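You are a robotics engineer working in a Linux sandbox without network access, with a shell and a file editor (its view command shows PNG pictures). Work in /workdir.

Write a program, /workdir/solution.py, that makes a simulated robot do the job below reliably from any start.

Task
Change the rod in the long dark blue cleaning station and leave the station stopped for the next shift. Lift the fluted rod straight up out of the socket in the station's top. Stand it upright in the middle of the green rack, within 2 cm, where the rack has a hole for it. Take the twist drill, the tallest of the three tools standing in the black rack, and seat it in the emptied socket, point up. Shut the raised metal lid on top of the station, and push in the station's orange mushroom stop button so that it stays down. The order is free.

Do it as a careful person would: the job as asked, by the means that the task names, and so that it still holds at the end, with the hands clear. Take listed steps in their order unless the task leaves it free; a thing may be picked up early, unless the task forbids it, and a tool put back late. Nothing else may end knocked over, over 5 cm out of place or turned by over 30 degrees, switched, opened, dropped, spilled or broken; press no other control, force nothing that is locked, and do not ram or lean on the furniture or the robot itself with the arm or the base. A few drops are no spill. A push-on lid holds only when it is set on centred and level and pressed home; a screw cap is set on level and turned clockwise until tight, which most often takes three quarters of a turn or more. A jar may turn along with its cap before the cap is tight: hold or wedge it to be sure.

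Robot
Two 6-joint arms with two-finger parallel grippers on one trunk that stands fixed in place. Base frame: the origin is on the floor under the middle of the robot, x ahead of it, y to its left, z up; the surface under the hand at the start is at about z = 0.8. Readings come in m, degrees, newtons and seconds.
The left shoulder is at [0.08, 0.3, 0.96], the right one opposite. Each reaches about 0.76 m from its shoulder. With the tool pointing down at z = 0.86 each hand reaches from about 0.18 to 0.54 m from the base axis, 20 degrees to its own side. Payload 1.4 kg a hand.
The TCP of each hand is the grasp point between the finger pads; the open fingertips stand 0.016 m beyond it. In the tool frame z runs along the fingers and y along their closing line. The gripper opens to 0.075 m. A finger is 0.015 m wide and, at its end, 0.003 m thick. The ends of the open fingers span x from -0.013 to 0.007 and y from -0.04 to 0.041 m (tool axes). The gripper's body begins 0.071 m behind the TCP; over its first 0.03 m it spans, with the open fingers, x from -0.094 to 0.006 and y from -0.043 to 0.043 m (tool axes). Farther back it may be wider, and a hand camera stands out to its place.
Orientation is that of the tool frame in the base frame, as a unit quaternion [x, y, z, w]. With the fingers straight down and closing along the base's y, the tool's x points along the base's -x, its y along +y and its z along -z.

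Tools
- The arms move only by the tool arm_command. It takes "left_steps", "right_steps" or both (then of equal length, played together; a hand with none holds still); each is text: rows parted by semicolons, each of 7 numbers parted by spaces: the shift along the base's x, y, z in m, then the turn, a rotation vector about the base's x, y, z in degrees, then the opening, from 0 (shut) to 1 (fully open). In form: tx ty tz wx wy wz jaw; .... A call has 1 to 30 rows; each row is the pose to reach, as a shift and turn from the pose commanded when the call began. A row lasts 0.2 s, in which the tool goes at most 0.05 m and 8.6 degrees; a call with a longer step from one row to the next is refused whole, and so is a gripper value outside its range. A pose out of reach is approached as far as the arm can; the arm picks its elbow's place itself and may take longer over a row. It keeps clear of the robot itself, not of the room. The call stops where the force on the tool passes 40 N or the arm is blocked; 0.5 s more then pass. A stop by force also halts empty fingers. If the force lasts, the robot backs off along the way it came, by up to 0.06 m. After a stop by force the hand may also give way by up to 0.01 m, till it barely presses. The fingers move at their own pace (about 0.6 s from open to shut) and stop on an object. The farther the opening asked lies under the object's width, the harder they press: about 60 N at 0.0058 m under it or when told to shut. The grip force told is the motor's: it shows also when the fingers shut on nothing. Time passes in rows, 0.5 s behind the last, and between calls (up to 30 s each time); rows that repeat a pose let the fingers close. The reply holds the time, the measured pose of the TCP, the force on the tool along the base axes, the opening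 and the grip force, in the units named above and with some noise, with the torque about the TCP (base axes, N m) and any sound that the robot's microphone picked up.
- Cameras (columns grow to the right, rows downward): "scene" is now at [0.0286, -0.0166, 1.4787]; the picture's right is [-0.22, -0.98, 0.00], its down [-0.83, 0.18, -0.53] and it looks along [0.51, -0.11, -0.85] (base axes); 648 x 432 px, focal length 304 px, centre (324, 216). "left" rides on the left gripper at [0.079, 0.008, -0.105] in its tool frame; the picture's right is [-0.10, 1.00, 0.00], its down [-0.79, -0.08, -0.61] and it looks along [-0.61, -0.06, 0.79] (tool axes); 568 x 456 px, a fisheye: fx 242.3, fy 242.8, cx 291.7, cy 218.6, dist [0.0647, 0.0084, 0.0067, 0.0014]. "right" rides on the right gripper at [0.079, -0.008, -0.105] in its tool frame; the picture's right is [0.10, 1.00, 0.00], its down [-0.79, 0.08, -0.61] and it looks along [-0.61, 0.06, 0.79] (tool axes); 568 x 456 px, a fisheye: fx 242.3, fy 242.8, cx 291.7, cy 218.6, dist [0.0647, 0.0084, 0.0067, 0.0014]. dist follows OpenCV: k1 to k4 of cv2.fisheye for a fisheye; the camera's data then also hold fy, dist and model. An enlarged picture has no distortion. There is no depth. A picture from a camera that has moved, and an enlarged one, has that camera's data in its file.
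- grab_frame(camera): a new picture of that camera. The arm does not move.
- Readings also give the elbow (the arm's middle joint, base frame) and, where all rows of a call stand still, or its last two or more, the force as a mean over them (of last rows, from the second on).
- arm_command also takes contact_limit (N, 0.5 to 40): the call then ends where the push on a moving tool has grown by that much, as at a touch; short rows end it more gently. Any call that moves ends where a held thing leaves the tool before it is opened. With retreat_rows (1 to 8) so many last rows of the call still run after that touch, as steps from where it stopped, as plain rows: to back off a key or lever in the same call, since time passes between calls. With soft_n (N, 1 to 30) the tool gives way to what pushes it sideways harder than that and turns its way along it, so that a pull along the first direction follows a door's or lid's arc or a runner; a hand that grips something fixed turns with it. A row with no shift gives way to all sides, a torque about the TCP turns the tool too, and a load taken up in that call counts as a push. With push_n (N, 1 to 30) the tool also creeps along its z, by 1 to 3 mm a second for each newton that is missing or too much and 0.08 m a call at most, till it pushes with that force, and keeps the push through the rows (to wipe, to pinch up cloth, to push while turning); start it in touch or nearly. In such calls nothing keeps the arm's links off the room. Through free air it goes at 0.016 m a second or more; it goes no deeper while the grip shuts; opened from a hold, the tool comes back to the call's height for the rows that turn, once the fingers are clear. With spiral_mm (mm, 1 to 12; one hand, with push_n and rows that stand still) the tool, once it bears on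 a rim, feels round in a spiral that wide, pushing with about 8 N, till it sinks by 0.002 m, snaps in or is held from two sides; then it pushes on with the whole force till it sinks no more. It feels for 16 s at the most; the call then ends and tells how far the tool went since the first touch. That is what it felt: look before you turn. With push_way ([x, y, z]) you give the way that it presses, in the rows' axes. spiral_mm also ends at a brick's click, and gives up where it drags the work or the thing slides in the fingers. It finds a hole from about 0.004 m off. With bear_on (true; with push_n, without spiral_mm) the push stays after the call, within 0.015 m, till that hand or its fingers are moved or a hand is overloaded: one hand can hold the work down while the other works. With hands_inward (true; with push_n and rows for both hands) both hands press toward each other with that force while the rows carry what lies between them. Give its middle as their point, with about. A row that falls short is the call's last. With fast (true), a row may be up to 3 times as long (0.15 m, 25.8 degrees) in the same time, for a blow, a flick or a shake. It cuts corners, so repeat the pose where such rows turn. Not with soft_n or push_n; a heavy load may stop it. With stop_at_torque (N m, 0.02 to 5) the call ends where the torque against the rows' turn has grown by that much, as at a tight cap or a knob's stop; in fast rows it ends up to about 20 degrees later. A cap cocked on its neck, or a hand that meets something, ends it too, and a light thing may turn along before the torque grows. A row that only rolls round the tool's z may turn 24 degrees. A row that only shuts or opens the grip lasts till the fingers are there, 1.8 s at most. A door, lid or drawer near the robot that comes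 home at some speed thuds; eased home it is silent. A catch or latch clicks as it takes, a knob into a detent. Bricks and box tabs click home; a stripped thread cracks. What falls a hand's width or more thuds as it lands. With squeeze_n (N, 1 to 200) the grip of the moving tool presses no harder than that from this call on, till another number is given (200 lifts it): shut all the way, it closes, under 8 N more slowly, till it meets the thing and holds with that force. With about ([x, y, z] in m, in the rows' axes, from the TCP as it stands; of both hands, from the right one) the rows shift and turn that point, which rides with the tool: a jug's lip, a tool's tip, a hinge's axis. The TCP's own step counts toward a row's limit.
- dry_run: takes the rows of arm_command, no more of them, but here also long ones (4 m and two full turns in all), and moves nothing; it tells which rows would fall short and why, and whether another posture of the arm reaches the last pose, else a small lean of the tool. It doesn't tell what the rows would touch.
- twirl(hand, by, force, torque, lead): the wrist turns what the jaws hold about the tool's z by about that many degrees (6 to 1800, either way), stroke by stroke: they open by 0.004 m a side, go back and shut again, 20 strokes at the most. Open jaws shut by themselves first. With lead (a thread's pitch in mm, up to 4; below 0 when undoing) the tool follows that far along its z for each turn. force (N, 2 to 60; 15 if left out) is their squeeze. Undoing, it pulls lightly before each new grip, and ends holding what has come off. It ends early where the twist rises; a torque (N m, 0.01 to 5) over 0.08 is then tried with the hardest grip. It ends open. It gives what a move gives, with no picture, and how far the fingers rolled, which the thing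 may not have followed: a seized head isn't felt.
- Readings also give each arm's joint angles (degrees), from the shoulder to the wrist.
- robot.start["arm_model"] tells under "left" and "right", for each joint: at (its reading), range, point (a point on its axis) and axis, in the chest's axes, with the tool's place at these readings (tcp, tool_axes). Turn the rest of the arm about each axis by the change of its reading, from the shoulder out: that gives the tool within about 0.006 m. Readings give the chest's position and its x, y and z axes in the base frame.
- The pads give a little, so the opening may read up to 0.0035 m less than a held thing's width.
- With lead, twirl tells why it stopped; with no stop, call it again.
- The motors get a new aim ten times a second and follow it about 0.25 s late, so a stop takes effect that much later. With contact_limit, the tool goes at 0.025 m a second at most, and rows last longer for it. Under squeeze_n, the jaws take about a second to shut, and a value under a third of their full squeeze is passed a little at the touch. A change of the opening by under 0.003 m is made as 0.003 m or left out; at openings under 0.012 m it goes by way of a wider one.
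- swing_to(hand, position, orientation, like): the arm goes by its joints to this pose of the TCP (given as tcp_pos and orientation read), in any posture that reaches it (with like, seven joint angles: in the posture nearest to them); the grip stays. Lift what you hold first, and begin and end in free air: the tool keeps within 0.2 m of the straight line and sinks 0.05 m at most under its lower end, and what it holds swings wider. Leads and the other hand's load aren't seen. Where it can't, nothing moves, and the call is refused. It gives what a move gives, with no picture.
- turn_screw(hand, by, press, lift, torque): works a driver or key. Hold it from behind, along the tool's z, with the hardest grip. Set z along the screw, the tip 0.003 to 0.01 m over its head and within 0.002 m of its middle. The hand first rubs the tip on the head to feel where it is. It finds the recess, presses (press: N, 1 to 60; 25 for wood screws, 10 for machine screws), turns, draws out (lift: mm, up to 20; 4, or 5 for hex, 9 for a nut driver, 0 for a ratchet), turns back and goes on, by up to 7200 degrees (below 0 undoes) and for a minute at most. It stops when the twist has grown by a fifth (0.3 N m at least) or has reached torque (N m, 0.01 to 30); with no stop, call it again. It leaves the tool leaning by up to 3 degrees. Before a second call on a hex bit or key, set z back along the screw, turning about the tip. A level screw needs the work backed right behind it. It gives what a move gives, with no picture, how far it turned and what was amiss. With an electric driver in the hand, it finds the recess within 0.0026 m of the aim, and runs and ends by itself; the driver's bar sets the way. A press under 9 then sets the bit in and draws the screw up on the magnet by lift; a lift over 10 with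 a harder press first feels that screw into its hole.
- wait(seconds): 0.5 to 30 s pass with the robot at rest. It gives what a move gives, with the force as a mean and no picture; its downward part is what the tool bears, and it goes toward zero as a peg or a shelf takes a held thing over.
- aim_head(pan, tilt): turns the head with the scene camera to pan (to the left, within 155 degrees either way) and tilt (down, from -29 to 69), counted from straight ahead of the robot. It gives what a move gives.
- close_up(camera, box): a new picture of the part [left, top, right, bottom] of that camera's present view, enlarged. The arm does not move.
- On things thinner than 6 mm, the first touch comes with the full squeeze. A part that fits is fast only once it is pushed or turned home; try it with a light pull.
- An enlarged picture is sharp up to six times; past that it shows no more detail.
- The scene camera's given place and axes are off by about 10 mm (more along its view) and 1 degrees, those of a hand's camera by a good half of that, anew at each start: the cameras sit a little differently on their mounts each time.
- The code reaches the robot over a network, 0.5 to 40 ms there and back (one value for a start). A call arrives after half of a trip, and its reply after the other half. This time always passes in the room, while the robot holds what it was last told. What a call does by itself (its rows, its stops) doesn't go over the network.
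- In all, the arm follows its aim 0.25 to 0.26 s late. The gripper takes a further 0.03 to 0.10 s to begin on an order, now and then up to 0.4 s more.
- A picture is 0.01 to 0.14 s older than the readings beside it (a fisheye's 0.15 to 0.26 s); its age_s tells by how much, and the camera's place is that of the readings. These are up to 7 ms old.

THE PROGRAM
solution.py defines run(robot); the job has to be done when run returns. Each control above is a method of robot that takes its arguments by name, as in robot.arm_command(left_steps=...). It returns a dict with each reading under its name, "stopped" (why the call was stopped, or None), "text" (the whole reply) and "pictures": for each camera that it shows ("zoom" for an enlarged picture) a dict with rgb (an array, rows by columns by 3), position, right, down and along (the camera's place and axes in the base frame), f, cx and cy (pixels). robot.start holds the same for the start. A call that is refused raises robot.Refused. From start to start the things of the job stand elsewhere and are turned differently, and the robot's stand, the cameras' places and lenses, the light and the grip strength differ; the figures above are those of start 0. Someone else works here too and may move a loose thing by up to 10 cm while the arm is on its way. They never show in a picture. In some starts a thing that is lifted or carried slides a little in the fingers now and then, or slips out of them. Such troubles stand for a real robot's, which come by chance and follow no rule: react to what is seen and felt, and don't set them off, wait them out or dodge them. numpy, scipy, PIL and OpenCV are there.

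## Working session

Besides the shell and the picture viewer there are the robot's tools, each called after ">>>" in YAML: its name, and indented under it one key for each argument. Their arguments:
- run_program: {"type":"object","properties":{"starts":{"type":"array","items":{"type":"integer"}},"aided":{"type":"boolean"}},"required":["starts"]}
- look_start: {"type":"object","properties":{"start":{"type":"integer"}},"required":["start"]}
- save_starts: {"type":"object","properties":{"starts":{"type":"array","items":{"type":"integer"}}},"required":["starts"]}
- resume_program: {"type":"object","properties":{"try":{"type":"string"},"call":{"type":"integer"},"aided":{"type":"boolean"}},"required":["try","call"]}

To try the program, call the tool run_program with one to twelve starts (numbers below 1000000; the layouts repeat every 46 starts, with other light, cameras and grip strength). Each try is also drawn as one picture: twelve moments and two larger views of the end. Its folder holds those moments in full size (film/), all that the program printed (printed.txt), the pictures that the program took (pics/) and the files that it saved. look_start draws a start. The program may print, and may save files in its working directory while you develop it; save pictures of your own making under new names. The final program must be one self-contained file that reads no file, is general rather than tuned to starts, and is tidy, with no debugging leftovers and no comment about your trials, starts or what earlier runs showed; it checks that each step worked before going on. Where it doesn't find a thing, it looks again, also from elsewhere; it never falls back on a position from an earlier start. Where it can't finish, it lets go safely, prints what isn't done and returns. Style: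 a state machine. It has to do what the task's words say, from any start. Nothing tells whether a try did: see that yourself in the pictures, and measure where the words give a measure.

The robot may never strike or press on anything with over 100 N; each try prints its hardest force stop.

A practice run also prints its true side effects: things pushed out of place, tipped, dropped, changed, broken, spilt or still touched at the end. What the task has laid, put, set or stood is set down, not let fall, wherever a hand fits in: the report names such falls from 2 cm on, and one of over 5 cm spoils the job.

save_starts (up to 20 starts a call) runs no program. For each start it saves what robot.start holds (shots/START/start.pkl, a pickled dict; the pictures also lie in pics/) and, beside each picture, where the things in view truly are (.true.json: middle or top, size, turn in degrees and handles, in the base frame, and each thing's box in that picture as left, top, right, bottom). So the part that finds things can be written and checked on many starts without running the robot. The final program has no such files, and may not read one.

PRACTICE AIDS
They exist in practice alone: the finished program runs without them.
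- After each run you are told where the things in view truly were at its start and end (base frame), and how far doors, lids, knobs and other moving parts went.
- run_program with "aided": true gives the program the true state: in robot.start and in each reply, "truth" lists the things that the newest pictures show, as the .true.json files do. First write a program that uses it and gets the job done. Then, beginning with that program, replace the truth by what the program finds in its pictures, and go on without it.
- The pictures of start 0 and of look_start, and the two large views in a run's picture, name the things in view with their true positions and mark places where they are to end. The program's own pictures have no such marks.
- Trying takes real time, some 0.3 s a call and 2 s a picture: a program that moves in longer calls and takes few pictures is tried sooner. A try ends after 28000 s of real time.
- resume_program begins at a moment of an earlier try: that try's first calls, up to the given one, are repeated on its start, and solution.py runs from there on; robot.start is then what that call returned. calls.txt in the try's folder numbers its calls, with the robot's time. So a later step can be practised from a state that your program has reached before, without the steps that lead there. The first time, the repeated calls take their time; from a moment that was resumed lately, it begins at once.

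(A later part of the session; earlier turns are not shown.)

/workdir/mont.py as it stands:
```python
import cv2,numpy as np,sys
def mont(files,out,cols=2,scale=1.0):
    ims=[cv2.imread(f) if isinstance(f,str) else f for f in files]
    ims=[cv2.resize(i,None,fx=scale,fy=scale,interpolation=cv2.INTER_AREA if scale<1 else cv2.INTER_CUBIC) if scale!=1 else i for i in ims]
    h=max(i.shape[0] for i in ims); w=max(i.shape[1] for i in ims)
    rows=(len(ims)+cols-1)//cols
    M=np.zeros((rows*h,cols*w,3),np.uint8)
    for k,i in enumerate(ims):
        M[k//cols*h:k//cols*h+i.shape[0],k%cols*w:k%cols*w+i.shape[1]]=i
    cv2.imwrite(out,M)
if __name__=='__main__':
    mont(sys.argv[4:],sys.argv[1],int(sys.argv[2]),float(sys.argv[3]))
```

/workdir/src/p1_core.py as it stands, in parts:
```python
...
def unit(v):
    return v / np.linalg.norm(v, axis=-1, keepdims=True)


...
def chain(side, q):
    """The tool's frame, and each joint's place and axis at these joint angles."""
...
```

>>> run_program:
  starts: [200,201,202,203,204,205,206,207,208,209,210,211]
  aided: true

```text
start 200: the program ran to its end; ended at 289 s after 214 calls; force stops 0; side effects: none; picture: runs/035_start200/film.png
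truly, at the start (base frame, m): fluted ball-nose rod middle [0.742, 0.061, 0.906], turned 0.0 degrees; finished rod rack middle [0.26, 0.119, 0.817], turned -156.0 degrees; carbide drill middle [0.362, -0.119, 0.852], turned 141.0 degrees; station rod socket top [0.742, 0.061, 0.856], turned 0.0 degrees; demagnetiser lid middle [0.764, 0.01, 0.946], turned to 105.0 degrees (shut 0.0, open 105.0); station emergency stop middle [0.696, -0.337, 0.899], slid to 0.0 (shut 0.0, open 0.006); thick end mill middle [0.447, 0.348, 0.81], turned -90.0 degrees; red rod tray middle [0.447, 0.36, 0.808], turned 0.0 degrees; green rod tray middle [0.447, 0.22, 0.808], turned 0.0 degrees; grey rod tray middle [0.535, -0.32, 0.808], turned 0.0 degrees; carbide rod blank middle [0.535, -0.358, 0.809], turned -90.0 degrees; short end mill middle [0.4, -0.119, 0.844], turned -125.0 degrees; incoming rod rack middle [0.362, -0.1, 0.817], turned 0.0 degrees; short end mill middle [0.324, -0.081, 0.844], turned 47.0 degrees; short end mill middle [0.21, 0.138, 0.844], turned -156.0 degrees
truly, at the end (base frame, m): fluted ball-nose rod middle [0.26, 0.118, 0.858], turned -64.0 degrees; finished rod rack middle [0.26, 0.118, 0.817], turned -156.0 degrees; carbide drill middle [0.742, 0.061, 0.901], turned -169.0 degrees; station rod socket top [0.742, 0.061, 0.856], turned 0.0 degrees; demagnetiser lid middle [0.764, -0.073, 0.874], turned to -0.0 degrees (shut 0.0, open 105.0); station emergency stop middle [0.696, -0.337, 0.893], slid to 0.006 (shut 0.0, open 0.006)
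truly, parts that move: demagnetiser lid turns from 0 (shut) to 105 (open) degrees: 105 at the start, -0 to 105 on the way, -0 at the end; station emergency stop slides from 0 (shut) to 6 (open) mm: 0 at the start, 0 to 6 on the way, 6 at the end; station power selector turns from 0 (shut) to 60 (open) degrees: 60 at the start, 60 to 60 on the way, 60 at the end; gauge lifting lever slides from 0 (shut) to 22 (open) mm: -0 at the start, -0 to -0 on the way, -0 at the end; blow button slides from 0 (shut) to 4 (open) mm: -0 at the start, -0 to -0 on the way, -0 at the end; stop button slides from 0 (shut) to 4 (open) mm: -0 at the start, -0 to -0 on the way, -0 at the end; demag button slides from 0 (shut) to 4 (open) mm: -0 at the start, -0 to -0 on the way, -0 at the end; reset button slides from 0 (shut) to 4 (open) mm: -0 at the start, -0 to -0 on the way, -0 at the end

start 201: the program ran to its end; ended at 263 s after 189 calls; force stops 0; side effects: none; picture: runs/035_start201/film.png
truly, at the start (base frame, m): fluted ball-nose rod middle [0.742, 0.061, 0.906], turned 0.0 degrees; finished rod rack middle [0.379, 0.089, 0.817], turned 91.0 degrees; carbide drill middle [0.336, -0.119, 0.852], turned 141.0 degrees; station rod socket top [0.742, 0.061, 0.856], turned 0.0 degrees; demagnetiser lid middle [0.764, 0.01, 0.946], turned to 105.0 degrees (shut 0.0, open 105.0); station emergency stop middle [0.696, -0.337, 0.899], slid to 0.0 (shut 0.0, open 0.006); thick end mill middle [0.421, 0.348, 0.81], turned -90.0 degrees; red rod tray middle [0.421, 0.36, 0.808], turned 0.0 degrees; green rod tray middle [0.421, 0.22, 0.808], turned 0.0 degrees; grey rod tray middle [0.535, -0.32, 0.808], turned 0.0 degrees; carbide rod blank middle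 [0.535, -0.358, 0.809], turned -90.0 degrees; short end mill middle [0.416, 0.128, 0.844], turned 91.0 degrees; short end mill middle [0.374, -0.119, 0.844], turned -125.0 degrees; incoming rod rack middle [0.336, -0.1, 0.817], turned 0.0 degrees; short end mill middle [0.298, -0.081, 0.844], turned 47.0 degrees
truly, at the end (base frame, m): fluted ball-nose rod middle [0.379, 0.089, 0.858], turned -20.0 degrees; finished rod rack middle [0.379, 0.089, 0.817], turned 91.0 degrees; carbide drill middle [0.742, 0.061, 0.901], turned -123.0 degrees; station rod socket top [0.742, 0.061, 0.856], turned 0.0 degrees; demagnetiser lid middle [0.764, -0.073, 0.874], turned to -0.0 degrees (shut 0.0, open 105.0); station emergency stop middle [0.696, -0.337, 0.893], slid to 0.006 (shut 0.0, open 0.006); red rod tray middle [0.421, 0.36, 0.808], turned 0.0 degrees; thick end mill middle [0.421, 0.348, 0.81], turned -90.0 degrees
truly, parts that move: demagnetiser lid turns from 0 (shut) to 105 (open) degrees: 105 at the start, -0 to 105 on the way, -0 at the end; station emergency stop slides from 0 (shut) to 6 (open) mm: 0 at the start, 0 to 6 on the way, 6 at the end; station power selector turns from 0 (shut) to 60 (open) degrees: 60 at the start, 60 to 60 on the way, 60 at the end; gauge lifting lever slides from 0 (shut) to 22 (open) mm: -0 at the start, -0 to -0 on the way, -0 at the end; stop button slides from 0 (shut) to 4 (open) mm: -0 at the start, -0 to -0 on the way, -0 at the end; blow button slides from 0 (shut) to 4 (open) mm: -0 at the start, -0 to -0 on the way, -0 at the end; demag button slides from 0 (shut) to 4 (open) mm: -0 at the start, -0 to -0 on the way, -0 at the end; reset button slides from 0 (shut) to 4 (open) mm: -0 at the start, -0 to -0 on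 the way, -0 at the end

start 202: the program ran to its end; ended at 295 s after 206 calls; force stops 0; side effects: none; picture: runs/035_start202/film.png
truly, at the start (base frame, m): fluted ball-nose rod middle [0.742, 0.061, 0.906], turned 0.0 degrees; finished rod rack middle [0.29, 0.156, 0.817], turned -167.0 degrees; carbide drill middle [0.382, -0.119, 0.852], turned 141.0 degrees; station rod socket top [0.742, 0.061, 0.856], turned 0.0 degrees; demagnetiser lid middle [0.764, 0.01, 0.946], turned to 105.0 degrees (shut 0.0, open 105.0); station emergency stop middle [0.696, -0.337, 0.899], slid to 0.0 (shut 0.0, open 0.006); thick end mill middle [0.467, 0.348, 0.81], turned -90.0 degrees; red rod tray middle [0.467, 0.36, 0.808], turned 0.0 degrees; green rod tray middle [0.467, 0.22, 0.808], turned 0.0 degrees; grey rod tray middle [0.535, -0.32, 0.808], turned 0.0 degrees; carbide rod blank middle [0.535, -0.358, 0.809], turned -90.0 degrees; short end mill middle [0.42, -0.119, 0.844], turned -125.0 degrees; short end mill middle [0.244, 0.184, 0.844], turned -167.0 degrees; incoming rod rack middle [0.382, -0.1, 0.817], turned 0.0 degrees; short end mill middle [0.344, -0.081, 0.844], turned 47.0 degrees
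truly, at the end (base frame, m): fluted ball-nose rod middle [0.289, 0.156, 0.858], turned -83.0 degrees; finished rod rack middle [0.29, 0.156, 0.817], turned -167.0 degrees; carbide drill middle [0.743, 0.061, 0.901], turned 101.0 degrees; station rod socket top [0.742, 0.061, 0.856], turned 0.0 degrees; demagnetiser lid middle [0.764, -0.073, 0.874], turned to -0.0 degrees (shut 0.0, open 105.0); station emergency stop middle [0.696, -0.337, 0.893], slid to 0.006 (shut 0.0, open 0.006); short end mill middle [0.244, 0.184, 0.844], turned -167.0 degrees
truly, parts that move: demagnetiser lid turns from 0 (shut) to 105 (open) degrees: 105 at the start, -0 to 105 on the way, -0 at the end; station emergency stop slides from 0 (shut) to 6 (open) mm: 0 at the start, 0 to 6 on the way, 6 at the end; station power selector turns from 0 (shut) to 60 (open) degrees: 60 at the start, 60 to 60 on the way, 60 at the end; gauge lifting lever slides from 0 (shut) to 22 (open) mm: -0 at the start, -0 to -0 on the way, -0 at the end; blow button slides from 0 (shut) to 4 (open) mm: -0 at the start, -0 to -0 on the way, -0 at the end; stop button slides from 0 (shut) to 4 (open) mm: -0 at the start, -0 to -0 on the way, -0 at the end; demag button slides from 0 (shut) to 4 (open) mm: -0 at the start, -0 to -0 on the way, -0 at the end; reset button slides from 0 (shut) to 4 (open) mm: -0 at the start, -0 to -0 on the way, -0 at the end

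start 203: the program ran to its end; ended at 265 s after 191 calls; force stops 0; side effects: none; picture: runs/035_start203/film.png
truly, at the start (base frame, m): fluted ball-nose rod middle [0.742, 0.161, 0.906], turned 0.0 degrees; finished rod rack middle [0.368, 0.171, 0.817], turned 151.0 degrees; carbide drill middle [0.45, -0.054, 0.852], turned 141.0 degrees; station rod socket top [0.742, 0.161, 0.856], turned 0.0 degrees; demagnetiser lid middle [0.764, 0.11, 0.946], turned to 105.0 degrees (shut 0.0, open 105.0); station emergency stop middle [0.696, -0.237, 0.899], slid to 0.0 (shut 0.0, open 0.006); short end mill middle [0.353, 0.223, 0.844], turned 151.0 degrees; green rod tray middle [0.535, 0.285, 0.808], turned 0.0 degrees; carbide rod blank middle [0.535, -0.258, 0.809], turned -90.0 degrees; grey rod tray middle [0.535, -0.22, 0.808], turned 0.0 degrees; thick end mill middle [0.535, 0.413, 0.81], turned -90.0 degrees; red rod tray middle [0.535, 0.425, 0.808], turned 0.0 degrees; short end mill middle [0.488, -0.054, 0.844], turned -125.0 degrees; incoming rod rack middle [0.45, -0.035, 0.817], turned 0.0 degrees; short end mill middle [0.412, -0.016, 0.844], turned 47.0 degrees
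truly, at the end (base frame, m): fluted ball-nose rod middle [0.368, 0.171, 0.858], turned 5.0 degrees; finished rod rack middle [0.368, 0.171, 0.817], turned 151.0 degrees; carbide drill middle [0.742, 0.161, 0.901], turned 97.0 degrees; station rod socket top [0.742, 0.161, 0.856], turned 0.0 degrees; demagnetiser lid middle [0.764, 0.027, 0.874], turned to -0.0 degrees (shut 0.0, open 105.0); station emergency stop middle [0.696, -0.237, 0.893], slid to 0.006 (shut 0.0, open 0.006); tube cap middle [0.5, -0.765, 0.901], turned 0.0 degrees
truly, parts that move: demagnetiser lid turns from 0 (shut) to 105 (open) degrees: 105 at the start, -0 to 105 on the way, -0 at the end; station emergency stop slides from 0 (shut) to 6 (open) mm: 0 at the start, 0 to 6 on the way, 6 at the end; station power selector turns from 0 (shut) to 60 (open) degrees: 60 at the start, 60 to 60 on the way, 60 at the end; gauge lifting lever slides from 0 (shut) to 22 (open) mm: -0 at the start, -0 to -0 on the way, -0 at the end; blow button slides from 0 (shut) to 4 (open) mm: -0 at the start, -0 to -0 on the way, -0 at the end; stop button slides from 0 (shut) to 4 (open) mm: -0 at the start, -0 to -0 on the way, -0 at the end; demag button slides from 0 (shut) to 4 (open) mm: -0 at the start, -0 to -0 on the way, -0 at the end; reset button slides from 0 (shut) to 4 (open) mm: -0 at the start, -0 to -0 on the way, -0 at the end

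start 204: the program ran to its end; ended at 290 s after 213 calls; force stops 1, the hardest at 40 N; side effects: none; picture: runs/035_start204/film.png
truly, at the start (base frame, m): fluted ball-nose rod middle [0.742, 0.361, 0.906], turned 0.0 degrees; finished rod rack middle [0.349, 0.541, 0.817], turned -39.0 degrees; carbide drill middle [0.45, 0.256, 0.852], turned 141.0 degrees; station rod socket top [0.742, 0.361, 0.856], turned 0.0 degrees; demagnetiser lid middle [0.764, 0.31, 0.946], turned to 105.0 degrees (shut 0.0, open 105.0); station emergency stop middle [0.696, -0.037, 0.899], slid to 0.0 (shut 0.0, open 0.006); short end mill middle [0.412, 0.294, 0.844], turned 47.0 degrees; incoming rod rack middle [0.45, 0.275, 0.817], turned 0.0 degrees; short end mill middle [0.488, 0.256, 0.844], turned -125.0 degrees; short end mill middle [0.355, 0.488, 0.844], turned -39.0 degrees; tube cap middle [0.5, -0.565, 0.901], turned 0.0 degrees; packing tube middle [0.5, -0.565, 0.85], turned 0.0 degrees; carbide rod blank middle [0.535, -0.058, 0.809], turned -90.0 degrees; tube cap middle [0.55, -0.565, 0.901], turned 0.0 degrees; packing tube middle [0.55, -0.565, 0.85], turned 0.0 degrees; tube stand middle [0.55, -0.565, 0.82], turned 0.0 degrees
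truly, at the end (base frame, m): fluted ball-nose rod middle [0.349, 0.541, 0.858], turned -41.0 degrees; finished rod rack middle [0.349, 0.541, 0.817], turned -39.0 degrees; carbide drill middle [0.742, 0.361, 0.901], turned 76.0 degrees; station rod socket top [0.742, 0.361, 0.856], turned 0.0 degrees; demagnetiser lid middle [0.764, 0.227, 0.874], turned to -0.0 degrees (shut 0.0, open 105.0); station emergency stop middle [0.696, -0.037, 0.893], slid to 0.006 (shut 0.0, open 0.006); short end mill middle [0.355, 0.488, 0.844], turned -39.0 degrees; tube cap middle [0.5, -0.565, 0.901], turned 0.0 degrees; packing tube middle [0.5, -0.565, 0.85], turned 0.0 degrees
truly, parts that move: demagnetiser lid turns from 0 (shut) to 105 (open) degrees: 105 at the start, -0 to 105 on the way, -0 at the end; station emergency stop slides from 0 (shut) to 6 (open) mm: 0 at the start, 0 to 6 on the way, 6 at the end; gauge lifting lever slides from 0 (shut) to 22 (open) mm: -0 at the start, -0 to -0 on the way, -0 at the end; blow button slides from 0 (shut) to 4 (open) mm: -0 at the start, -0 to -0 on the way, -0 at the end; stop button slides from 0 (shut) to 4 (open) mm: -0 at the start, -0 to -0 on the way, -0 at the end; demag button slides from 0 (shut) to 4 (open) mm: -0 at the start, -0 to -0 on the way, -0 at the end; station power selector turns from 0 (shut) to 60 (open) degrees: 60 at the start, 60 to 60 on the way, 60 at the end; reset button slides from 0 (shut) to 4 (open) mm: -0 at the start, -0 to -0 on the way, -0 at the end

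start 205: the program ran to its end; ended at 276 s after 200 calls; force stops 0; side effects: none; picture: runs/035_start205/film.png
truly, at the start (base frame, m): fluted ball-nose rod middle [0.742, 0.261, 0.906], turned 0.0 degrees; finished rod rack middle [0.455, 0.275, 0.817], turned -93.0 degrees; carbide drill middle [0.351, 0.081, 0.852], turned 141.0 degrees; station rod socket top [0.742, 0.261, 0.856], turned 0.0 degrees; demagnetiser lid middle [0.764, 0.21, 0.946], turned to 105.0 degrees (shut 0.0, open 105.0); station emergency stop middle [0.696, -0.137, 0.899], slid to 0.0 (shut 0.0, open 0.006); short end mill middle [0.415, 0.239, 0.844], turned -93.0 degrees; green rod tray middle [0.436, 0.42, 0.808], turned 0.0 degrees; short end mill middle [0.313, 0.119, 0.844], turned 47.0 degrees; carbide rod blank middle [0.535, -0.158, 0.809], turned -90.0 degrees; incoming rod rack middle [0.351, 0.1, 0.817], turned 0.0 degrees; short end mill middle [0.389, 0.081, 0.844], turned -125.0 degrees; grey rod tray middle [0.535, -0.12, 0.808], turned 0.0 degrees; thick end mill middle [0.436, 0.548, 0.81], turned -90.0 degrees; red rod tray middle [0.436, 0.56, 0.808], turned 0.0 degrees; packing tube middle [0.5, -0.665, 0.85], turned 0.0 degrees
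truly, at the end (base frame, m): fluted ball-nose rod middle [0.454, 0.276, 0.858], turned -1.0 degrees; finished rod rack middle [0.454, 0.275, 0.817], turned -93.0 degrees; carbide drill middle [0.742, 0.261, 0.901], turned 96.0 degrees; station rod socket top [0.742, 0.261, 0.856], turned 0.0 degrees; demagnetiser lid middle [0.764, 0.127, 0.874], turned to -0.0 degrees (shut 0.0, open 105.0); station emergency stop middle [0.696, -0.137, 0.893], slid to 0.006 (shut 0.0, open 0.006); tube cap middle [0.5, -0.665, 0.901], turned 0.0 degrees; thick end mill middle [0.436, 0.548, 0.81], turned -90.0 degrees; red rod tray middle [0.436, 0.56, 0.808], turned 0.0 degrees; packing tube middle [0.5, -0.665, 0.85], turned 0.0 degrees; green rod tray middle [0.436, 0.42, 0.808], turned 0.0 degrees
truly, parts that move: demagnetiser lid turns from 0 (shut) to 105 (open) degrees: 105 at the start, -0 to 105 on the way, -0 at the end; station emergency stop slides from 0 (shut) to 6 (open) mm: 0 at the start, 0 to 6 on the way, 6 at the end; gauge lifting lever slides from 0 (shut) to 22 (open) mm: -0 at the start, -0 to -0 on the way, -0 at the end; station power selector turns from 0 (shut) to 60 (open) degrees: 60 at the start, 60 to 60 on the way, 60 at the end; blow button slides from 0 (shut) to 4 (open) mm: -0 at the start, -0 to -0 on the way, -0 at the end; stop button slides from 0 (shut) to 4 (open) mm: -0 at the start, -0 to -0 on the way, -0 at the end; demag button slides from 0 (shut) to 4 (open) mm: -0 at the start, -0 to -0 on the way, -0 at the end; reset button slides from 0 (shut) to 4 (open) mm: -0 at the start, -0 to -0 on the way, -0 at the end

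start 206: the program ran to its end; ended at 53 s after 63 calls; force stops 0; side effects: none; picture: runs/035_start206/film.png
truly, at the start (base frame, m): fluted ball-nose rod middle [0.742, 0.461, 0.906], turned 0.0 degrees; finished rod rack middle [0.251, 0.564, 0.817], turned 44.0 degrees; carbide drill middle [0.327, 0.281, 0.852], turned 141.0 degrees; demagnetiser lid middle [0.764, 0.41, 0.946], turned to 105.0 degrees (shut 0.0, open 105.0); station emergency stop middle [0.696, 0.063, 0.899], slid to 0.0 (shut 0.0, open 0.006); short end mill middle [0.365, 0.281, 0.844], turned -125.0 degrees; incoming rod rack middle [0.327, 0.3, 0.817], turned 0.0 degrees; short end mill middle [0.289, 0.319, 0.844], turned 47.0 degrees; tube cap middle [0.5, -0.465, 0.901], turned 0.0 degrees; packing tube middle [0.5, -0.465, 0.85], turned 0.0 degrees; tube cap middle [0.55, -0.465, 0.901], turned 0.0 degrees; packing tube middle [0.55, -0.465, 0.85], turned 0.0 degrees; tube stand middle [0.55, -0.465, 0.82], turned 0.0 degrees; tube cap middle [0.6, -0.465, 0.901], turned 0.0 degrees; packing tube middle [0.6, -0.465, 0.85], turned 0.0 degrees; grey rod tray middle [0.535, 0.08, 0.808], turned 0.0 degrees
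truly, at the end (base frame, m): fluted ball-nose rod middle [0.742, 0.461, 0.906], turned 0.0 degrees; finished rod rack middle [0.251, 0.564, 0.817], turned 44.0 degrees; carbide drill middle [0.327, 0.281, 0.852], turned 141.0 degrees; demagnetiser lid middle [0.764, 0.41, 0.946], turned to 105.0 degrees (shut 0.0, open 105.0); station emergency stop middle [0.696, 0.063, 0.899], slid to 0.0 (shut 0.0, open 0.006); short end mill middle [0.289, 0.319, 0.844], turned 47.0 degrees; green rod tray middle [0.412, 0.62, 0.808], turned 0.0 degrees; thick end mill middle [0.412, 0.748, 0.81], turned -90.0 degrees; incoming rod rack middle [0.327, 0.3, 0.817], turned 0.0 degrees; tube cap middle [0.5, -0.465, 0.901], turned 0.0 degrees; red rod tray middle [0.412, 0.76, 0.808], turned 0.0 degrees; packing tube middle [0.5, -0.465, 0.85], turned 0.0 degrees; short end mill middle [0.365, 0.281, 0.844], turned -125.0 degrees
truly, parts that move: demagnetiser lid turns from 0 (shut) to 105 (open) degrees: 105 at the start, 105 to 105 on the way, 105 at the end; station emergency stop slides from 0 (shut) to 6 (open) mm: 0 at the start, 0 to 0 on the way, 0 at the end; gauge lifting lever slides from 0 (shut) to 22 (open) mm: -0 at the start, -0 to -0 on the way, -0 at the end
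survey: the green rack was not found
EXC AttributeError("'NoneType' object has no attribute 'local'")

start 207: the program ran to its end; ended at 320 s after 241 calls; force stops 0; side effects: none; picture: runs/035_start207/film.png
truly, at the start (base frame, m): fluted ball-nose rod middle [0.742, 0.211, 0.906], turned 0.0 degrees; finished rod rack middle [0.326, 0.225, 0.817], turned -104.0 degrees; carbide drill middle [0.287, 0.031, 0.852], turned 141.0 degrees; station rod socket top [0.742, 0.211, 0.856], turned 0.0 degrees; demagnetiser lid middle [0.764, 0.16, 0.946], turned to 105.0 degrees (shut 0.0, open 105.0); station emergency stop middle [0.696, -0.187, 0.899], slid to 0.0 (shut 0.0, open 0.006); green rod tray middle [0.372, 0.37, 0.808], turned 0.0 degrees; short end mill middle [0.28, 0.197, 0.844], turned -104.0 degrees; carbide rod blank middle [0.535, -0.208, 0.809], turned -90.0 degrees; grey rod tray middle [0.535, -0.17, 0.808], turned 0.0 degrees; thick end mill middle [0.372, 0.498, 0.81], turned -90.0 degrees; red rod tray middle [0.372, 0.51, 0.808], turned 0.0 degrees; short end mill middle [0.249, 0.069, 0.844], turned 47.0 degrees; short end mill middle [0.325, 0.031, 0.844], turned -125.0 degrees; incoming rod rack middle [0.287, 0.05, 0.817], turned 0.0 degrees; gauge lifting lever middle [0.675, -0.61, 0.876], slid to -0.0 (shut 0.0, open 0.022)
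truly, at the end (base frame, m): fluted ball-nose rod middle [0.325, 0.226, 0.858], turned -45.0 degrees; finished rod rack middle [0.325, 0.225, 0.817], turned -104.0 degrees; carbide drill middle [0.742, 0.211, 0.901], turned -175.0 degrees; station rod socket top [0.742, 0.211, 0.856], turned 0.0 degrees; demagnetiser lid middle [0.764, 0.077, 0.874], turned to -0.0 degrees (shut 0.0, open 105.0); station emergency stop middle [0.696, -0.187, 0.893], slid to 0.006 (shut 0.0, open 0.006); thick end mill middle [0.372, 0.498, 0.81], turned -90.0 degrees; red rod tray middle [0.372, 0.51, 0.808], turned 0.0 degrees; green rod tray middle [0.372, 0.37, 0.808], turned 0.0 degrees; tube cap middle [0.5, -0.715, 0.901], turned 0.0 degrees; packing tube middle [0.5, -0.715, 0.85], turned 0.0 degrees
truly, parts that move: demagnetiser lid turns from 0 (shut) to 105 (open) degrees: 105 at the start, -0 to 105 on the way, -0 at the end; station emergency stop slides from 0 (shut) to 6 (open) mm: 0 at the start, 0 to 6 on the way, 6 at the end; gauge lifting lever slides from 0 (shut) to 22 (open) mm: -0 at the start, -0 to -0 on the way, -0 at the end; station power selector turns from 0 (shut) to 60 (open) degrees: 60 at the start, 60 to 60 on the way, 60 at the end; blow button slides from 0 (shut) to 4 (open) mm: -0 at the start, -0 to -0 on the way, -0 at the end; demag button slides from 0 (shut) to 4 (open) mm: -0 at the start, -0 to -0 on the way, -0 at the end; reset button slides from 0 (shut) to 4 (open) mm: -0 at the start, -0 to -0 on the way, -0 at the end; stop button slides from 0 (shut) to 4 (open) mm: -0 at the start, -0 to -0 on the way, -0 at the end

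start 208: the program ran to its end; ended at 284 s after 222 calls; force stops 0; side effects: none; picture: runs/035_start208/film.png
truly, at the start (base frame, m): fluted ball-nose rod middle [0.742, 0.211, 0.906], turned 0.0 degrees; finished rod rack middle [0.42, 0.292, 0.817], turned 90.0 degrees; carbide drill middle [0.45, 0.089, 0.852], turned 141.0 degrees; station rod socket top [0.742, 0.211, 0.856], turned 0.0 degrees; demagnetiser lid middle [0.764, 0.16, 0.946], turned to 105.0 degrees (shut 0.0, open 105.0); station emergency stop middle [0.696, -0.187, 0.899], slid to 0.0 (shut 0.0, open 0.006); short end mill middle [0.458, 0.33, 0.844], turned 90.0 degrees; short end mill middle [0.412, 0.127, 0.844], turned 47.0 degrees; carbide rod blank middle [0.535, -0.208, 0.809], turned -90.0 degrees; grey rod tray middle [0.535, -0.17, 0.808], turned 0.0 degrees; green rod tray middle [0.535, 0.428, 0.808], turned 0.0 degrees; incoming rod rack middle [0.45, 0.108, 0.817], turned 0.0 degrees; short end mill middle [0.488, 0.089, 0.844], turned -125.0 degrees; thick end mill middle [0.535, 0.556, 0.81], turned -90.0 degrees; red rod tray middle [0.535, 0.568, 0.808], turned 0.0 degrees; gauge lifting lever middle [0.675, -0.61, 0.876], slid to -0.0 (shut 0.0, open 0.022)
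truly, at the end (base frame, m): fluted ball-nose rod middle [0.421, 0.293, 0.858], turned 7.0 degrees; finished rod rack middle [0.422, 0.292, 0.817], turned 90.0 degrees; carbide drill middle [0.742, 0.211, 0.901], turned 82.0 degrees; station rod socket top [0.742, 0.211, 0.856], turned 0.0 degrees; demagnetiser lid middle [0.764, 0.077, 0.874], turned to -0.0 degrees (shut 0.0, open 105.0); station emergency stop middle [0.696, -0.187, 0.893], slid to 0.006 (shut 0.0, open 0.006); tube cap middle [0.5, -0.715, 0.901], turned 0.0 degrees
truly, parts that move: demagnetiser lid turns from 0 (shut) to 105 (open) degrees: 105 at the start, -0 to 105 on the way, -0 at the end; station emergency stop slides from 0 (shut) to 6 (open) mm: 0 at the start, 0 to 6 on the way, 6 at the end; gauge lifting lever slides from 0 (shut) to 22 (open) mm: -0 at the start, -0 to -0 on the way, -0 at the end; station power selector turns from 0 (shut) to 60 (open) degrees: 60 at the start, 60 to 60 on the way, 60 at the end; blow button slides from 0 (shut) to 4 (open) mm: -0 at the start, -0 to -0 on the way, -0 at the end; demag button slides from 0 (shut) to 4 (open) mm: -0 at the start, -0 to -0 on the way, -0 at the end; reset button slides from 0 (shut) to 4 (open) mm: -0 at the start, -0 to -0 on the way, -0 at the end; stop button slides from 0 (shut) to 4 (open) mm: -0 at the start, -0 to -0 on the way, -0 at the end

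start 209: the program ran to its end; ended at 266 s after 190 calls; force stops 0; side effects: none; picture: runs/035_start209/film.png
truly, at the start (base frame, m): fluted ball-nose rod middle [0.792, 0.311, 0.906], turned 0.0 degrees; finished rod rack middle [0.461, 0.315, 0.817], turned 18.0 degrees; carbide drill middle [0.433, 0.131, 0.852], turned 141.0 degrees; station rod socket top [0.792, 0.311, 0.856], turned 0.0 degrees; demagnetiser lid middle [0.814, 0.26, 0.946], turned to 105.0 degrees (shut 0.0, open 105.0); station emergency stop middle [0.746, -0.087, 0.899], slid to 0.0 (shut 0.0, open 0.006); short end mill middle [0.509, 0.291, 0.844], turned 18.0 degrees; short end mill middle [0.395, 0.169, 0.844], turned 47.0 degrees; incoming rod rack middle [0.433, 0.15, 0.817], turned 0.0 degrees; short end mill middle [0.471, 0.131, 0.844], turned -125.0 degrees; green rod tray middle [0.518, 0.47, 0.808], turned 0.0 degrees; carbide rod blank middle [0.585, -0.108, 0.809], turned -90.0 degrees; grey rod tray middle [0.585, -0.07, 0.808], turned 0.0 degrees; thick end mill middle [0.518, 0.598, 0.81], turned -90.0 degrees; red rod tray middle [0.518, 0.61, 0.808], turned 0.0 degrees; tube cap middle [0.55, -0.615, 0.901], turned 0.0 degrees
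truly, at the end (base frame, m): fluted ball-nose rod middle [0.46, 0.315, 0.858], turned 0.0 degrees; finished rod rack middle [0.461, 0.315, 0.817], turned 18.0 degrees; carbide drill middle [0.793, 0.311, 0.901], turned 88.0 degrees; station rod socket top [0.792, 0.311, 0.856], turned 0.0 degrees; demagnetiser lid middle [0.814, 0.177, 0.874], turned to -0.0 degrees (shut 0.0, open 105.0); station emergency stop middle [0.746, -0.087, 0.893], slid to 0.006 (shut 0.0, open 0.006); tube cap middle [0.55, -0.615, 0.901], turned 0.0 degrees
truly, parts that move: demagnetiser lid turns from 0 (shut) to 105 (open) degrees: 105 at the start, -0 to 105 on the way, -0 at the end; station emergency stop slides from 0 (shut) to 6 (open) mm: 0 at the start, 0 to 6 on the way, 6 at the end; gauge lifting lever slides from 0 (shut) to 22 (open) mm: -0 at the start, -0 to -0 on the way, -0 at the end; blow button slides from 0 (shut) to 4 (open) mm: -0 at the start, -0 to -0 on the way, -0 at the end; stop button slides from 0 (shut) to 4 (open) mm: -0 at the start, -0 to -0 on the way, -0 at the end; demag button slides from 0 (shut) to 4 (open) mm: -0 at the start, -0 to -0 on the way, -0 at the end; reset button slides from 0 (shut) to 4 (open) mm: -0 at the start, -0 to -0 on the way, -0 at the end; station power selector turns from 0 (shut) to 60 (open) degrees: 60 at the start, 60 to 60 on the way, 60 at the end

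start 210: the program ran to its end; ended at 283 s after 211 calls; force stops 0; side effects: none; picture: runs/035_start210/film.png
truly, at the start (base frame, m): fluted ball-nose rod middle [0.742, 0.211, 0.906], turned 0.0 degrees; finished rod rack middle [0.401, 0.252, 0.817], turned -72.0 degrees; carbide drill middle [0.45, 0.063, 0.852], turned 141.0 degrees; station rod socket top [0.742, 0.211, 0.856], turned 0.0 degrees; demagnetiser lid middle [0.764, 0.16, 0.946], turned to 105.0 degrees (shut 0.0, open 105.0); station emergency stop middle [0.696, -0.187, 0.899], slid to 0.0 (shut 0.0, open 0.006); short end mill middle [0.376, 0.204, 0.844], turned -72.0 degrees; carbide rod blank middle [0.535, -0.208, 0.809], turned -90.0 degrees; green rod tray middle [0.535, 0.402, 0.808], turned 0.0 degrees; short end mill middle [0.412, 0.101, 0.844], turned 47.0 degrees; grey rod tray middle [0.535, -0.17, 0.808], turned 0.0 degrees; incoming rod rack middle [0.45, 0.082, 0.817], turned 0.0 degrees; short end mill middle [0.488, 0.063, 0.844], turned -125.0 degrees; thick end mill middle [0.535, 0.53, 0.81], turned -90.0 degrees; red rod tray middle [0.535, 0.542, 0.808], turned 0.0 degrees; gauge lifting lever middle [0.675, -0.61, 0.876], slid to -0.0 (shut 0.0, open 0.022)
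truly, at the end (base frame, m): fluted ball-nose rod middle [0.4, 0.252, 0.858], turned -1.0 degrees; finished rod rack middle [0.401, 0.252, 0.817], turned -72.0 degrees; carbide drill middle [0.742, 0.211, 0.901], turned 96.0 degrees; station rod socket top [0.742, 0.211, 0.856], turned 0.0 degrees; demagnetiser lid middle [0.764, 0.077, 0.874], turned to -0.0 degrees (shut 0.0, open 105.0); station emergency stop middle [0.696, -0.187, 0.893], slid to 0.006 (shut 0.0, open 0.006); tube cap middle [0.5, -0.715, 0.901], turned 0.0 degrees
truly, parts that move: demagnetiser lid turns from 0 (shut) to 105 (open) degrees: 105 at the start, -0 to 105 on the way, -0 at the end; station emergency stop slides from 0 (shut) to 6 (open) mm: 0 at the start, 0 to 6 on the way, 6 at the end; gauge lifting lever slides from 0 (shut) to 22 (open) mm: -0 at the start, -0 to -0 on the way, -0 at the end; station power selector turns from 0 (shut) to 60 (open) degrees: 60 at the start, 60 to 60 on the way, 60 at the end; blow button slides from 0 (shut) to 4 (open) mm: -0 at the start, -0 to -0 on the way, -0 at the end; stop button slides from 0 (shut) to 4 (open) mm: -0 at the start, -0 to -0 on the way, -0 at the end; demag button slides from 0 (shut) to 4 (open) mm: -0 at the start, -0 to -0 on the way, -0 at the end; reset button slides from 0 (shut) to 4 (open) mm: -0 at the start, -0 to -0 on the way, -0 at the end

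start 211: the program ran to its end; ended at 288 s after 209 calls; force stops 0; side effects: none; picture: runs/035_start211/film.png
truly, at the start (base frame, m): fluted ball-nose rod middle [0.742, 0.061, 0.906], turned 0.0 degrees; finished rod rack middle [0.29, 0.073, 0.817], turned -78.0 degrees; carbide drill middle [0.259, -0.119, 0.852], turned 141.0 degrees; station rod socket top [0.742, 0.061, 0.856], turned 0.0 degrees; demagnetiser lid middle [0.764, 0.01, 0.946], turned to 105.0 degrees (shut 0.0, open 105.0); station emergency stop middle [0.696, -0.337, 0.899], slid to 0.0 (shut 0.0, open 0.006); thick end mill middle [0.344, 0.348, 0.81], turned -90.0 degrees; red rod tray middle [0.344, 0.36, 0.808], turned 0.0 degrees; green rod tray middle [0.344, 0.22, 0.808], turned 0.0 degrees; grey rod tray middle [0.535, -0.32, 0.808], turned 0.0 degrees; carbide rod blank middle [0.535, -0.358, 0.809], turned -90.0 degrees; short end mill middle [0.297, -0.119, 0.844], turned -125.0 degrees; incoming rod rack middle [0.259, -0.1, 0.817], turned 0.0 degrees; short end mill middle [0.221, -0.081, 0.844], turned 47.0 degrees; short end mill middle [0.261, 0.028, 0.844], turned -78.0 degrees; stop button middle [0.757, -0.311, 0.882], slid to -0.0 (shut 0.0, open 0.004)
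truly, at the end (base frame, m): fluted ball-nose rod middle [0.289, 0.073, 0.858], turned -42.0 degrees; finished rod rack middle [0.29, 0.073, 0.817], turned -78.0 degrees; carbide drill middle [0.742, 0.061, 0.901], turned -168.0 degrees; station rod socket top [0.742, 0.061, 0.856], turned 0.0 degrees; demagnetiser lid middle [0.764, -0.073, 0.874], turned to -0.0 degrees (shut 0.0, open 105.0); station emergency stop middle [0.696, -0.337, 0.893], slid to 0.006 (shut 0.0, open 0.006); red rod tray middle [0.344, 0.36, 0.808], turned 0.0 degrees; thick end mill middle [0.344, 0.348, 0.81], turned -90.0 degrees
truly, parts that move: demagnetiser lid turns from 0 (shut) to 105 (open) degrees: 105 at the start, -0 to 105 on the way, -0 at the end; station emergency stop slides from 0 (shut) to 6 (open) mm: 0 at the start, 0 to 6 on the way, 6 at the end; stop button slides from 0 (shut) to 4 (open) mm: -0 at the start, -0 to -0 on the way, -0 at the end; blow button slides from 0 (shut) to 4 (open) mm: -0 at the start, -0 to -0 on the way, -0 at the end; station power selector turns from 0 (shut) to 60 (open) degrees: 60 at the start, 60 to 60 on the way, 60 at the end; gauge lifting lever slides from 0 (shut) to 22 (open) mm: -0 at the start, -0 to -0 on the way, -0 at the end; demag button slides from 0 (shut) to 4 (open) mm: -0 at the start, -0 to -0 on the way, -0 at the end; reset button slides from 0 (shut) to 4 (open) mm: -0 at the start, -0 to -0 on the way, -0 at the end
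```

```bash
cd /workdir/dev; cat ../runs/035_start206/dbg.txt | cut -c1-150 | tail -25; ls ../runs/035_start206/pics | head -60 | tr '\n' ' '; cat pv.py
```

```text
  File "/tmp/prog_9878.py", line 1238, in search
    raise Trouble(f'the {rack.name} was not found')
prog.Trouble: the green rack was not found

During handling of the above exception, another exception occurred:

Traceback (most recent call last):
  File "solution.py", line 13, in run
    try: P.run(robot)
         ~~~~~^^^^^^^
  File "/tmp/prog_9878.py", line 1860, in run
    state = job.step(state)
  File "/tmp/prog_9878.py", line 1852, in step
    return self.after_trouble(state)
           ~~~~~~~~~~~~~~~~~~^^^^^^^
  File "/tmp/prog_9878.py", line 1832, in after_trouble
    self.withdraw()
    ~~~~~~~~~~~~~^^
  File "/tmp/prog_9878.py", line 1217, in withdraw
    if not self.button or clearance(arm.tool(), self.blocks(), self.balls(arm)) > 0.025:
                          ~~~~~~~~~^^^^^^^^^^^^^^^^^^^^^^^^^^^^^^^^^^^^^^^^^^^^
  File "/tmp/prog_9878.py", line 1060, in clearance
    gaps = [np.linalg.norm(np.maximum(np.maximum(low - frame.local(centres), frame.local(centres) - high), 0), axis=1)
                                                       ^^^^^^^^^^^
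AttributeError: 'NoneType' object has no attribute 'local'
000_left.json 000_left.png 000_right.json 000_right.png 000_scene.json 000_scene.png 006_zoom.json 006_zoom.png 008_zoom.json 008_zoom.png 016_zoom.json 016_zoom.png 018_zoom.json 018_zoom.png 022_scene.json 022_scene.png 024_scene.json 024_scene.png 025_zoom.json 025_zoom.png 027_scene.json 027_scene.png 028_zoom.json 028_zoom.png 030_scene.json 030_scene.png 031_zoom.json 031_zoom.png 033_scene.json 033_scene.png 034_zoom.json 034_zoom.png 036_scene.json 036_scene.png 037_zoom.json 037_zoom.png 039_scene.json 039_scene.png 040_zoom.json 040_zoom.png 042_scene.json 042_scene.png 043_zoom.json 043_zoom.png 045_scene.json 045_scene.png 046_zoom.json 046_zoom.png 048_scene.json 048_scene.png 049_zoom.json 049_zoom.png 051_scene.json 051_scene.png 052_zoom.json 052_zoom.png 054_scene.json 054_scene.png 055_zoom.json 055_zoom.png import sys
from walk import *
# pv.py out cols scale run:call ...
out,cols,scale=sys.argv[1],int(sys.argv[2]),float(sys.argv[3]);ims=[];cache={}
for a in sys.argv[4:]:
    run,calls=a.split(':')
    if run not in cache:cache[run]=load('/workdir/runs/'+run)[1]
    for c in calls.split(','):
        n,kw,r=cache[run][int(c)-1]
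        for cam,p in unpack(r)['pictures'].items():
            im=np.ascontiguousarray(p['rgb'][...,::-1]);s=scale*570/im.shape[1];im=cv2.resize(im,None,fx=s,fy=s,interpolation=cv2.INTER_AREA)
            cv2.putText(im,f'{run}:{c}',(4,14),0,0.45,(0,255,255),1);ims.append(im)
H=max(i.shape[0] for i in ims);W=max(i.shape[1] for i in ims)
sheet=np.zeros((H*((len(ims)+cols-1)//cols),W*cols,3),np.uint8)
for k,i in enumerate(ims):sheet[k//cols*H:k//cols*H+i.shape[0],k%cols*W:k%cols*W+i.shape[1]]=i
cv2.imwrite('/workdir/'+out,sheet)
```

```bash
cd /workdir/dev; grep -v "^  \|^$" ../runs/035_start206/dbg.txt | head -8; python3 pv.py pics/m.png 3 0.8 035_start206:20,21,23,24,35,36
```

```text
0 DBG state next_part
0 DBG state begin
16 DBG state next_part
16 DBG state survey
18 DBG round 0.036 0.79 [-11.3  -0.3  12.4]
63 survey: the green rack was not found
Traceback (most recent call last):
prog.Trouble: the green rack was not found
```

View /workdir/pics/m.png

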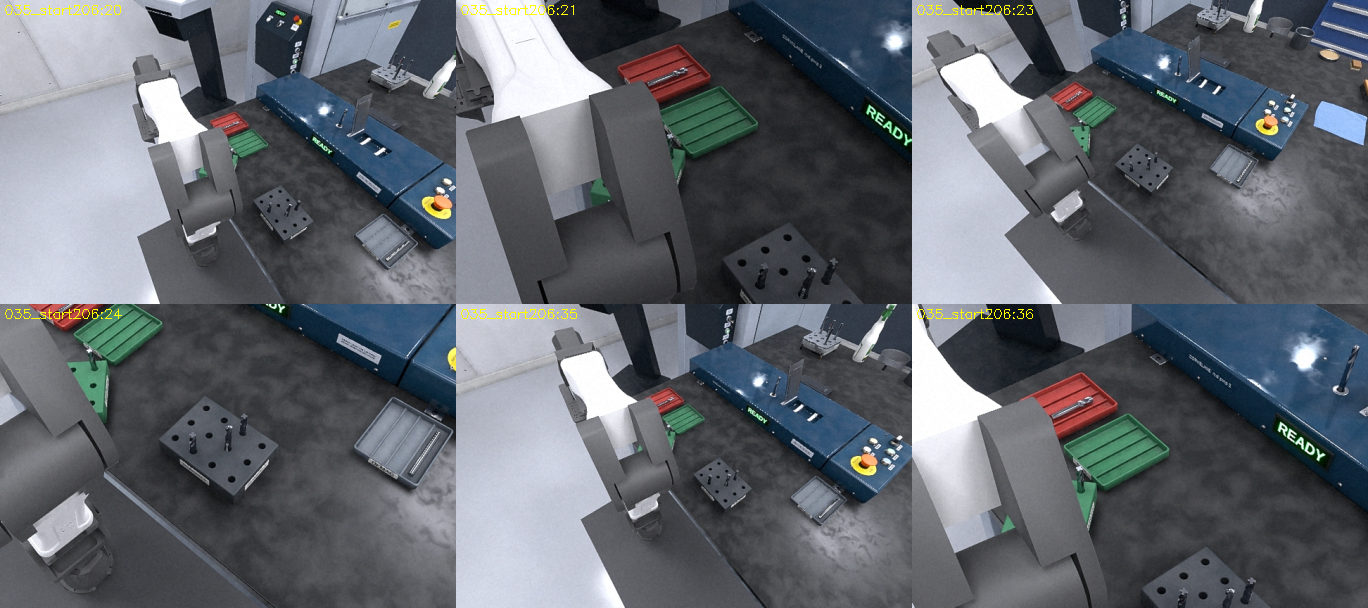

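```bash
cd /workdir/dev; cat > t7.py <<'E'
from walk import *
eye=np.array([0.02,0.02,1.479])
X,Y=np.meshgrid(np.arange(.19,.66,.01),np.arange(0,.85,.01),indexing='ij');P=np.stack([X,Y,0*X+.82],-1)
def hidden(q):
    T,pl,_=chain(1,q);segs=[(pl[0]-[0,0,.08],pl[0],.05),(pl[1],pl[2],.055),(pl[2],pl[3],.055),(pl[3],pl[4],.05),(pl[4],T.origin,.05)]
    d=unit(P-eye);h=np.zeros(X.shape,bool)
    for a,b,r in segs:
        for p in np.linspace(a,b,12):h|=np.linalg.norm(np.cross(p-eye,d),axis=-1)<r
    return h,T,pl
for q in ([80,-20,115,50],[80,0,100,65],[90,0,100,65],[95,5,95,70],[100,10,90,70],[105,10,90,70],[110,15,85,70]):
    h,T,pl=hidden(np.radians(q+[0,0]))
    print(q,h.sum(),'max x',X[h].max() if h.any() else None,'min y',Y[h].min() if h.any() else None,np.round(T.origin,2),np.round(pl[3],2),np.round(T(HAND_BALLS[0,:3]),2))
E
python3 t7.py
```

```text
[80, -20, 115, 50] 247 max x 0.2800000000000001 min y 0.45 [0.11 0.58 1.02] [0.09 0.48 1.25] [0.09 0.44 1.07]
[80, 0, 100, 65] 187 max x 0.2800000000000001 min y 0.53 [0.11 0.59 1.  ] [0.11 0.57 1.24] [0.09 0.48 1.08]
[90, 0, 100, 65] 161 max x 0.2700000000000001 min y 0.55 [0.06 0.59 1.  ] [0.06 0.57 1.24] [0.06 0.48 1.08]
[95, 5, 95, 70] 100 max x 0.25000000000000006 min y 0.59 [0.03 0.59 1.  ] [0.03 0.59 1.24] [0.04 0.49 1.09]
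[100, 10, 90, 70] 40 max x 0.22000000000000003 min y 0.67 [0.01 0.61 0.99] [0.   0.61 1.24] [0.02 0.51 1.09]
[105, 10, 90, 70] 20 max x 0.2 min y 0.72 [-0.02  0.61  0.99] [-0.02  0.61  1.24] [0.   0.51 1.09]
[110, 15, 85, 70] 0 max x None min y None [-0.06  0.62  0.99] [-0.06  0.62  1.23] [-0.02  0.52  1.08]
```

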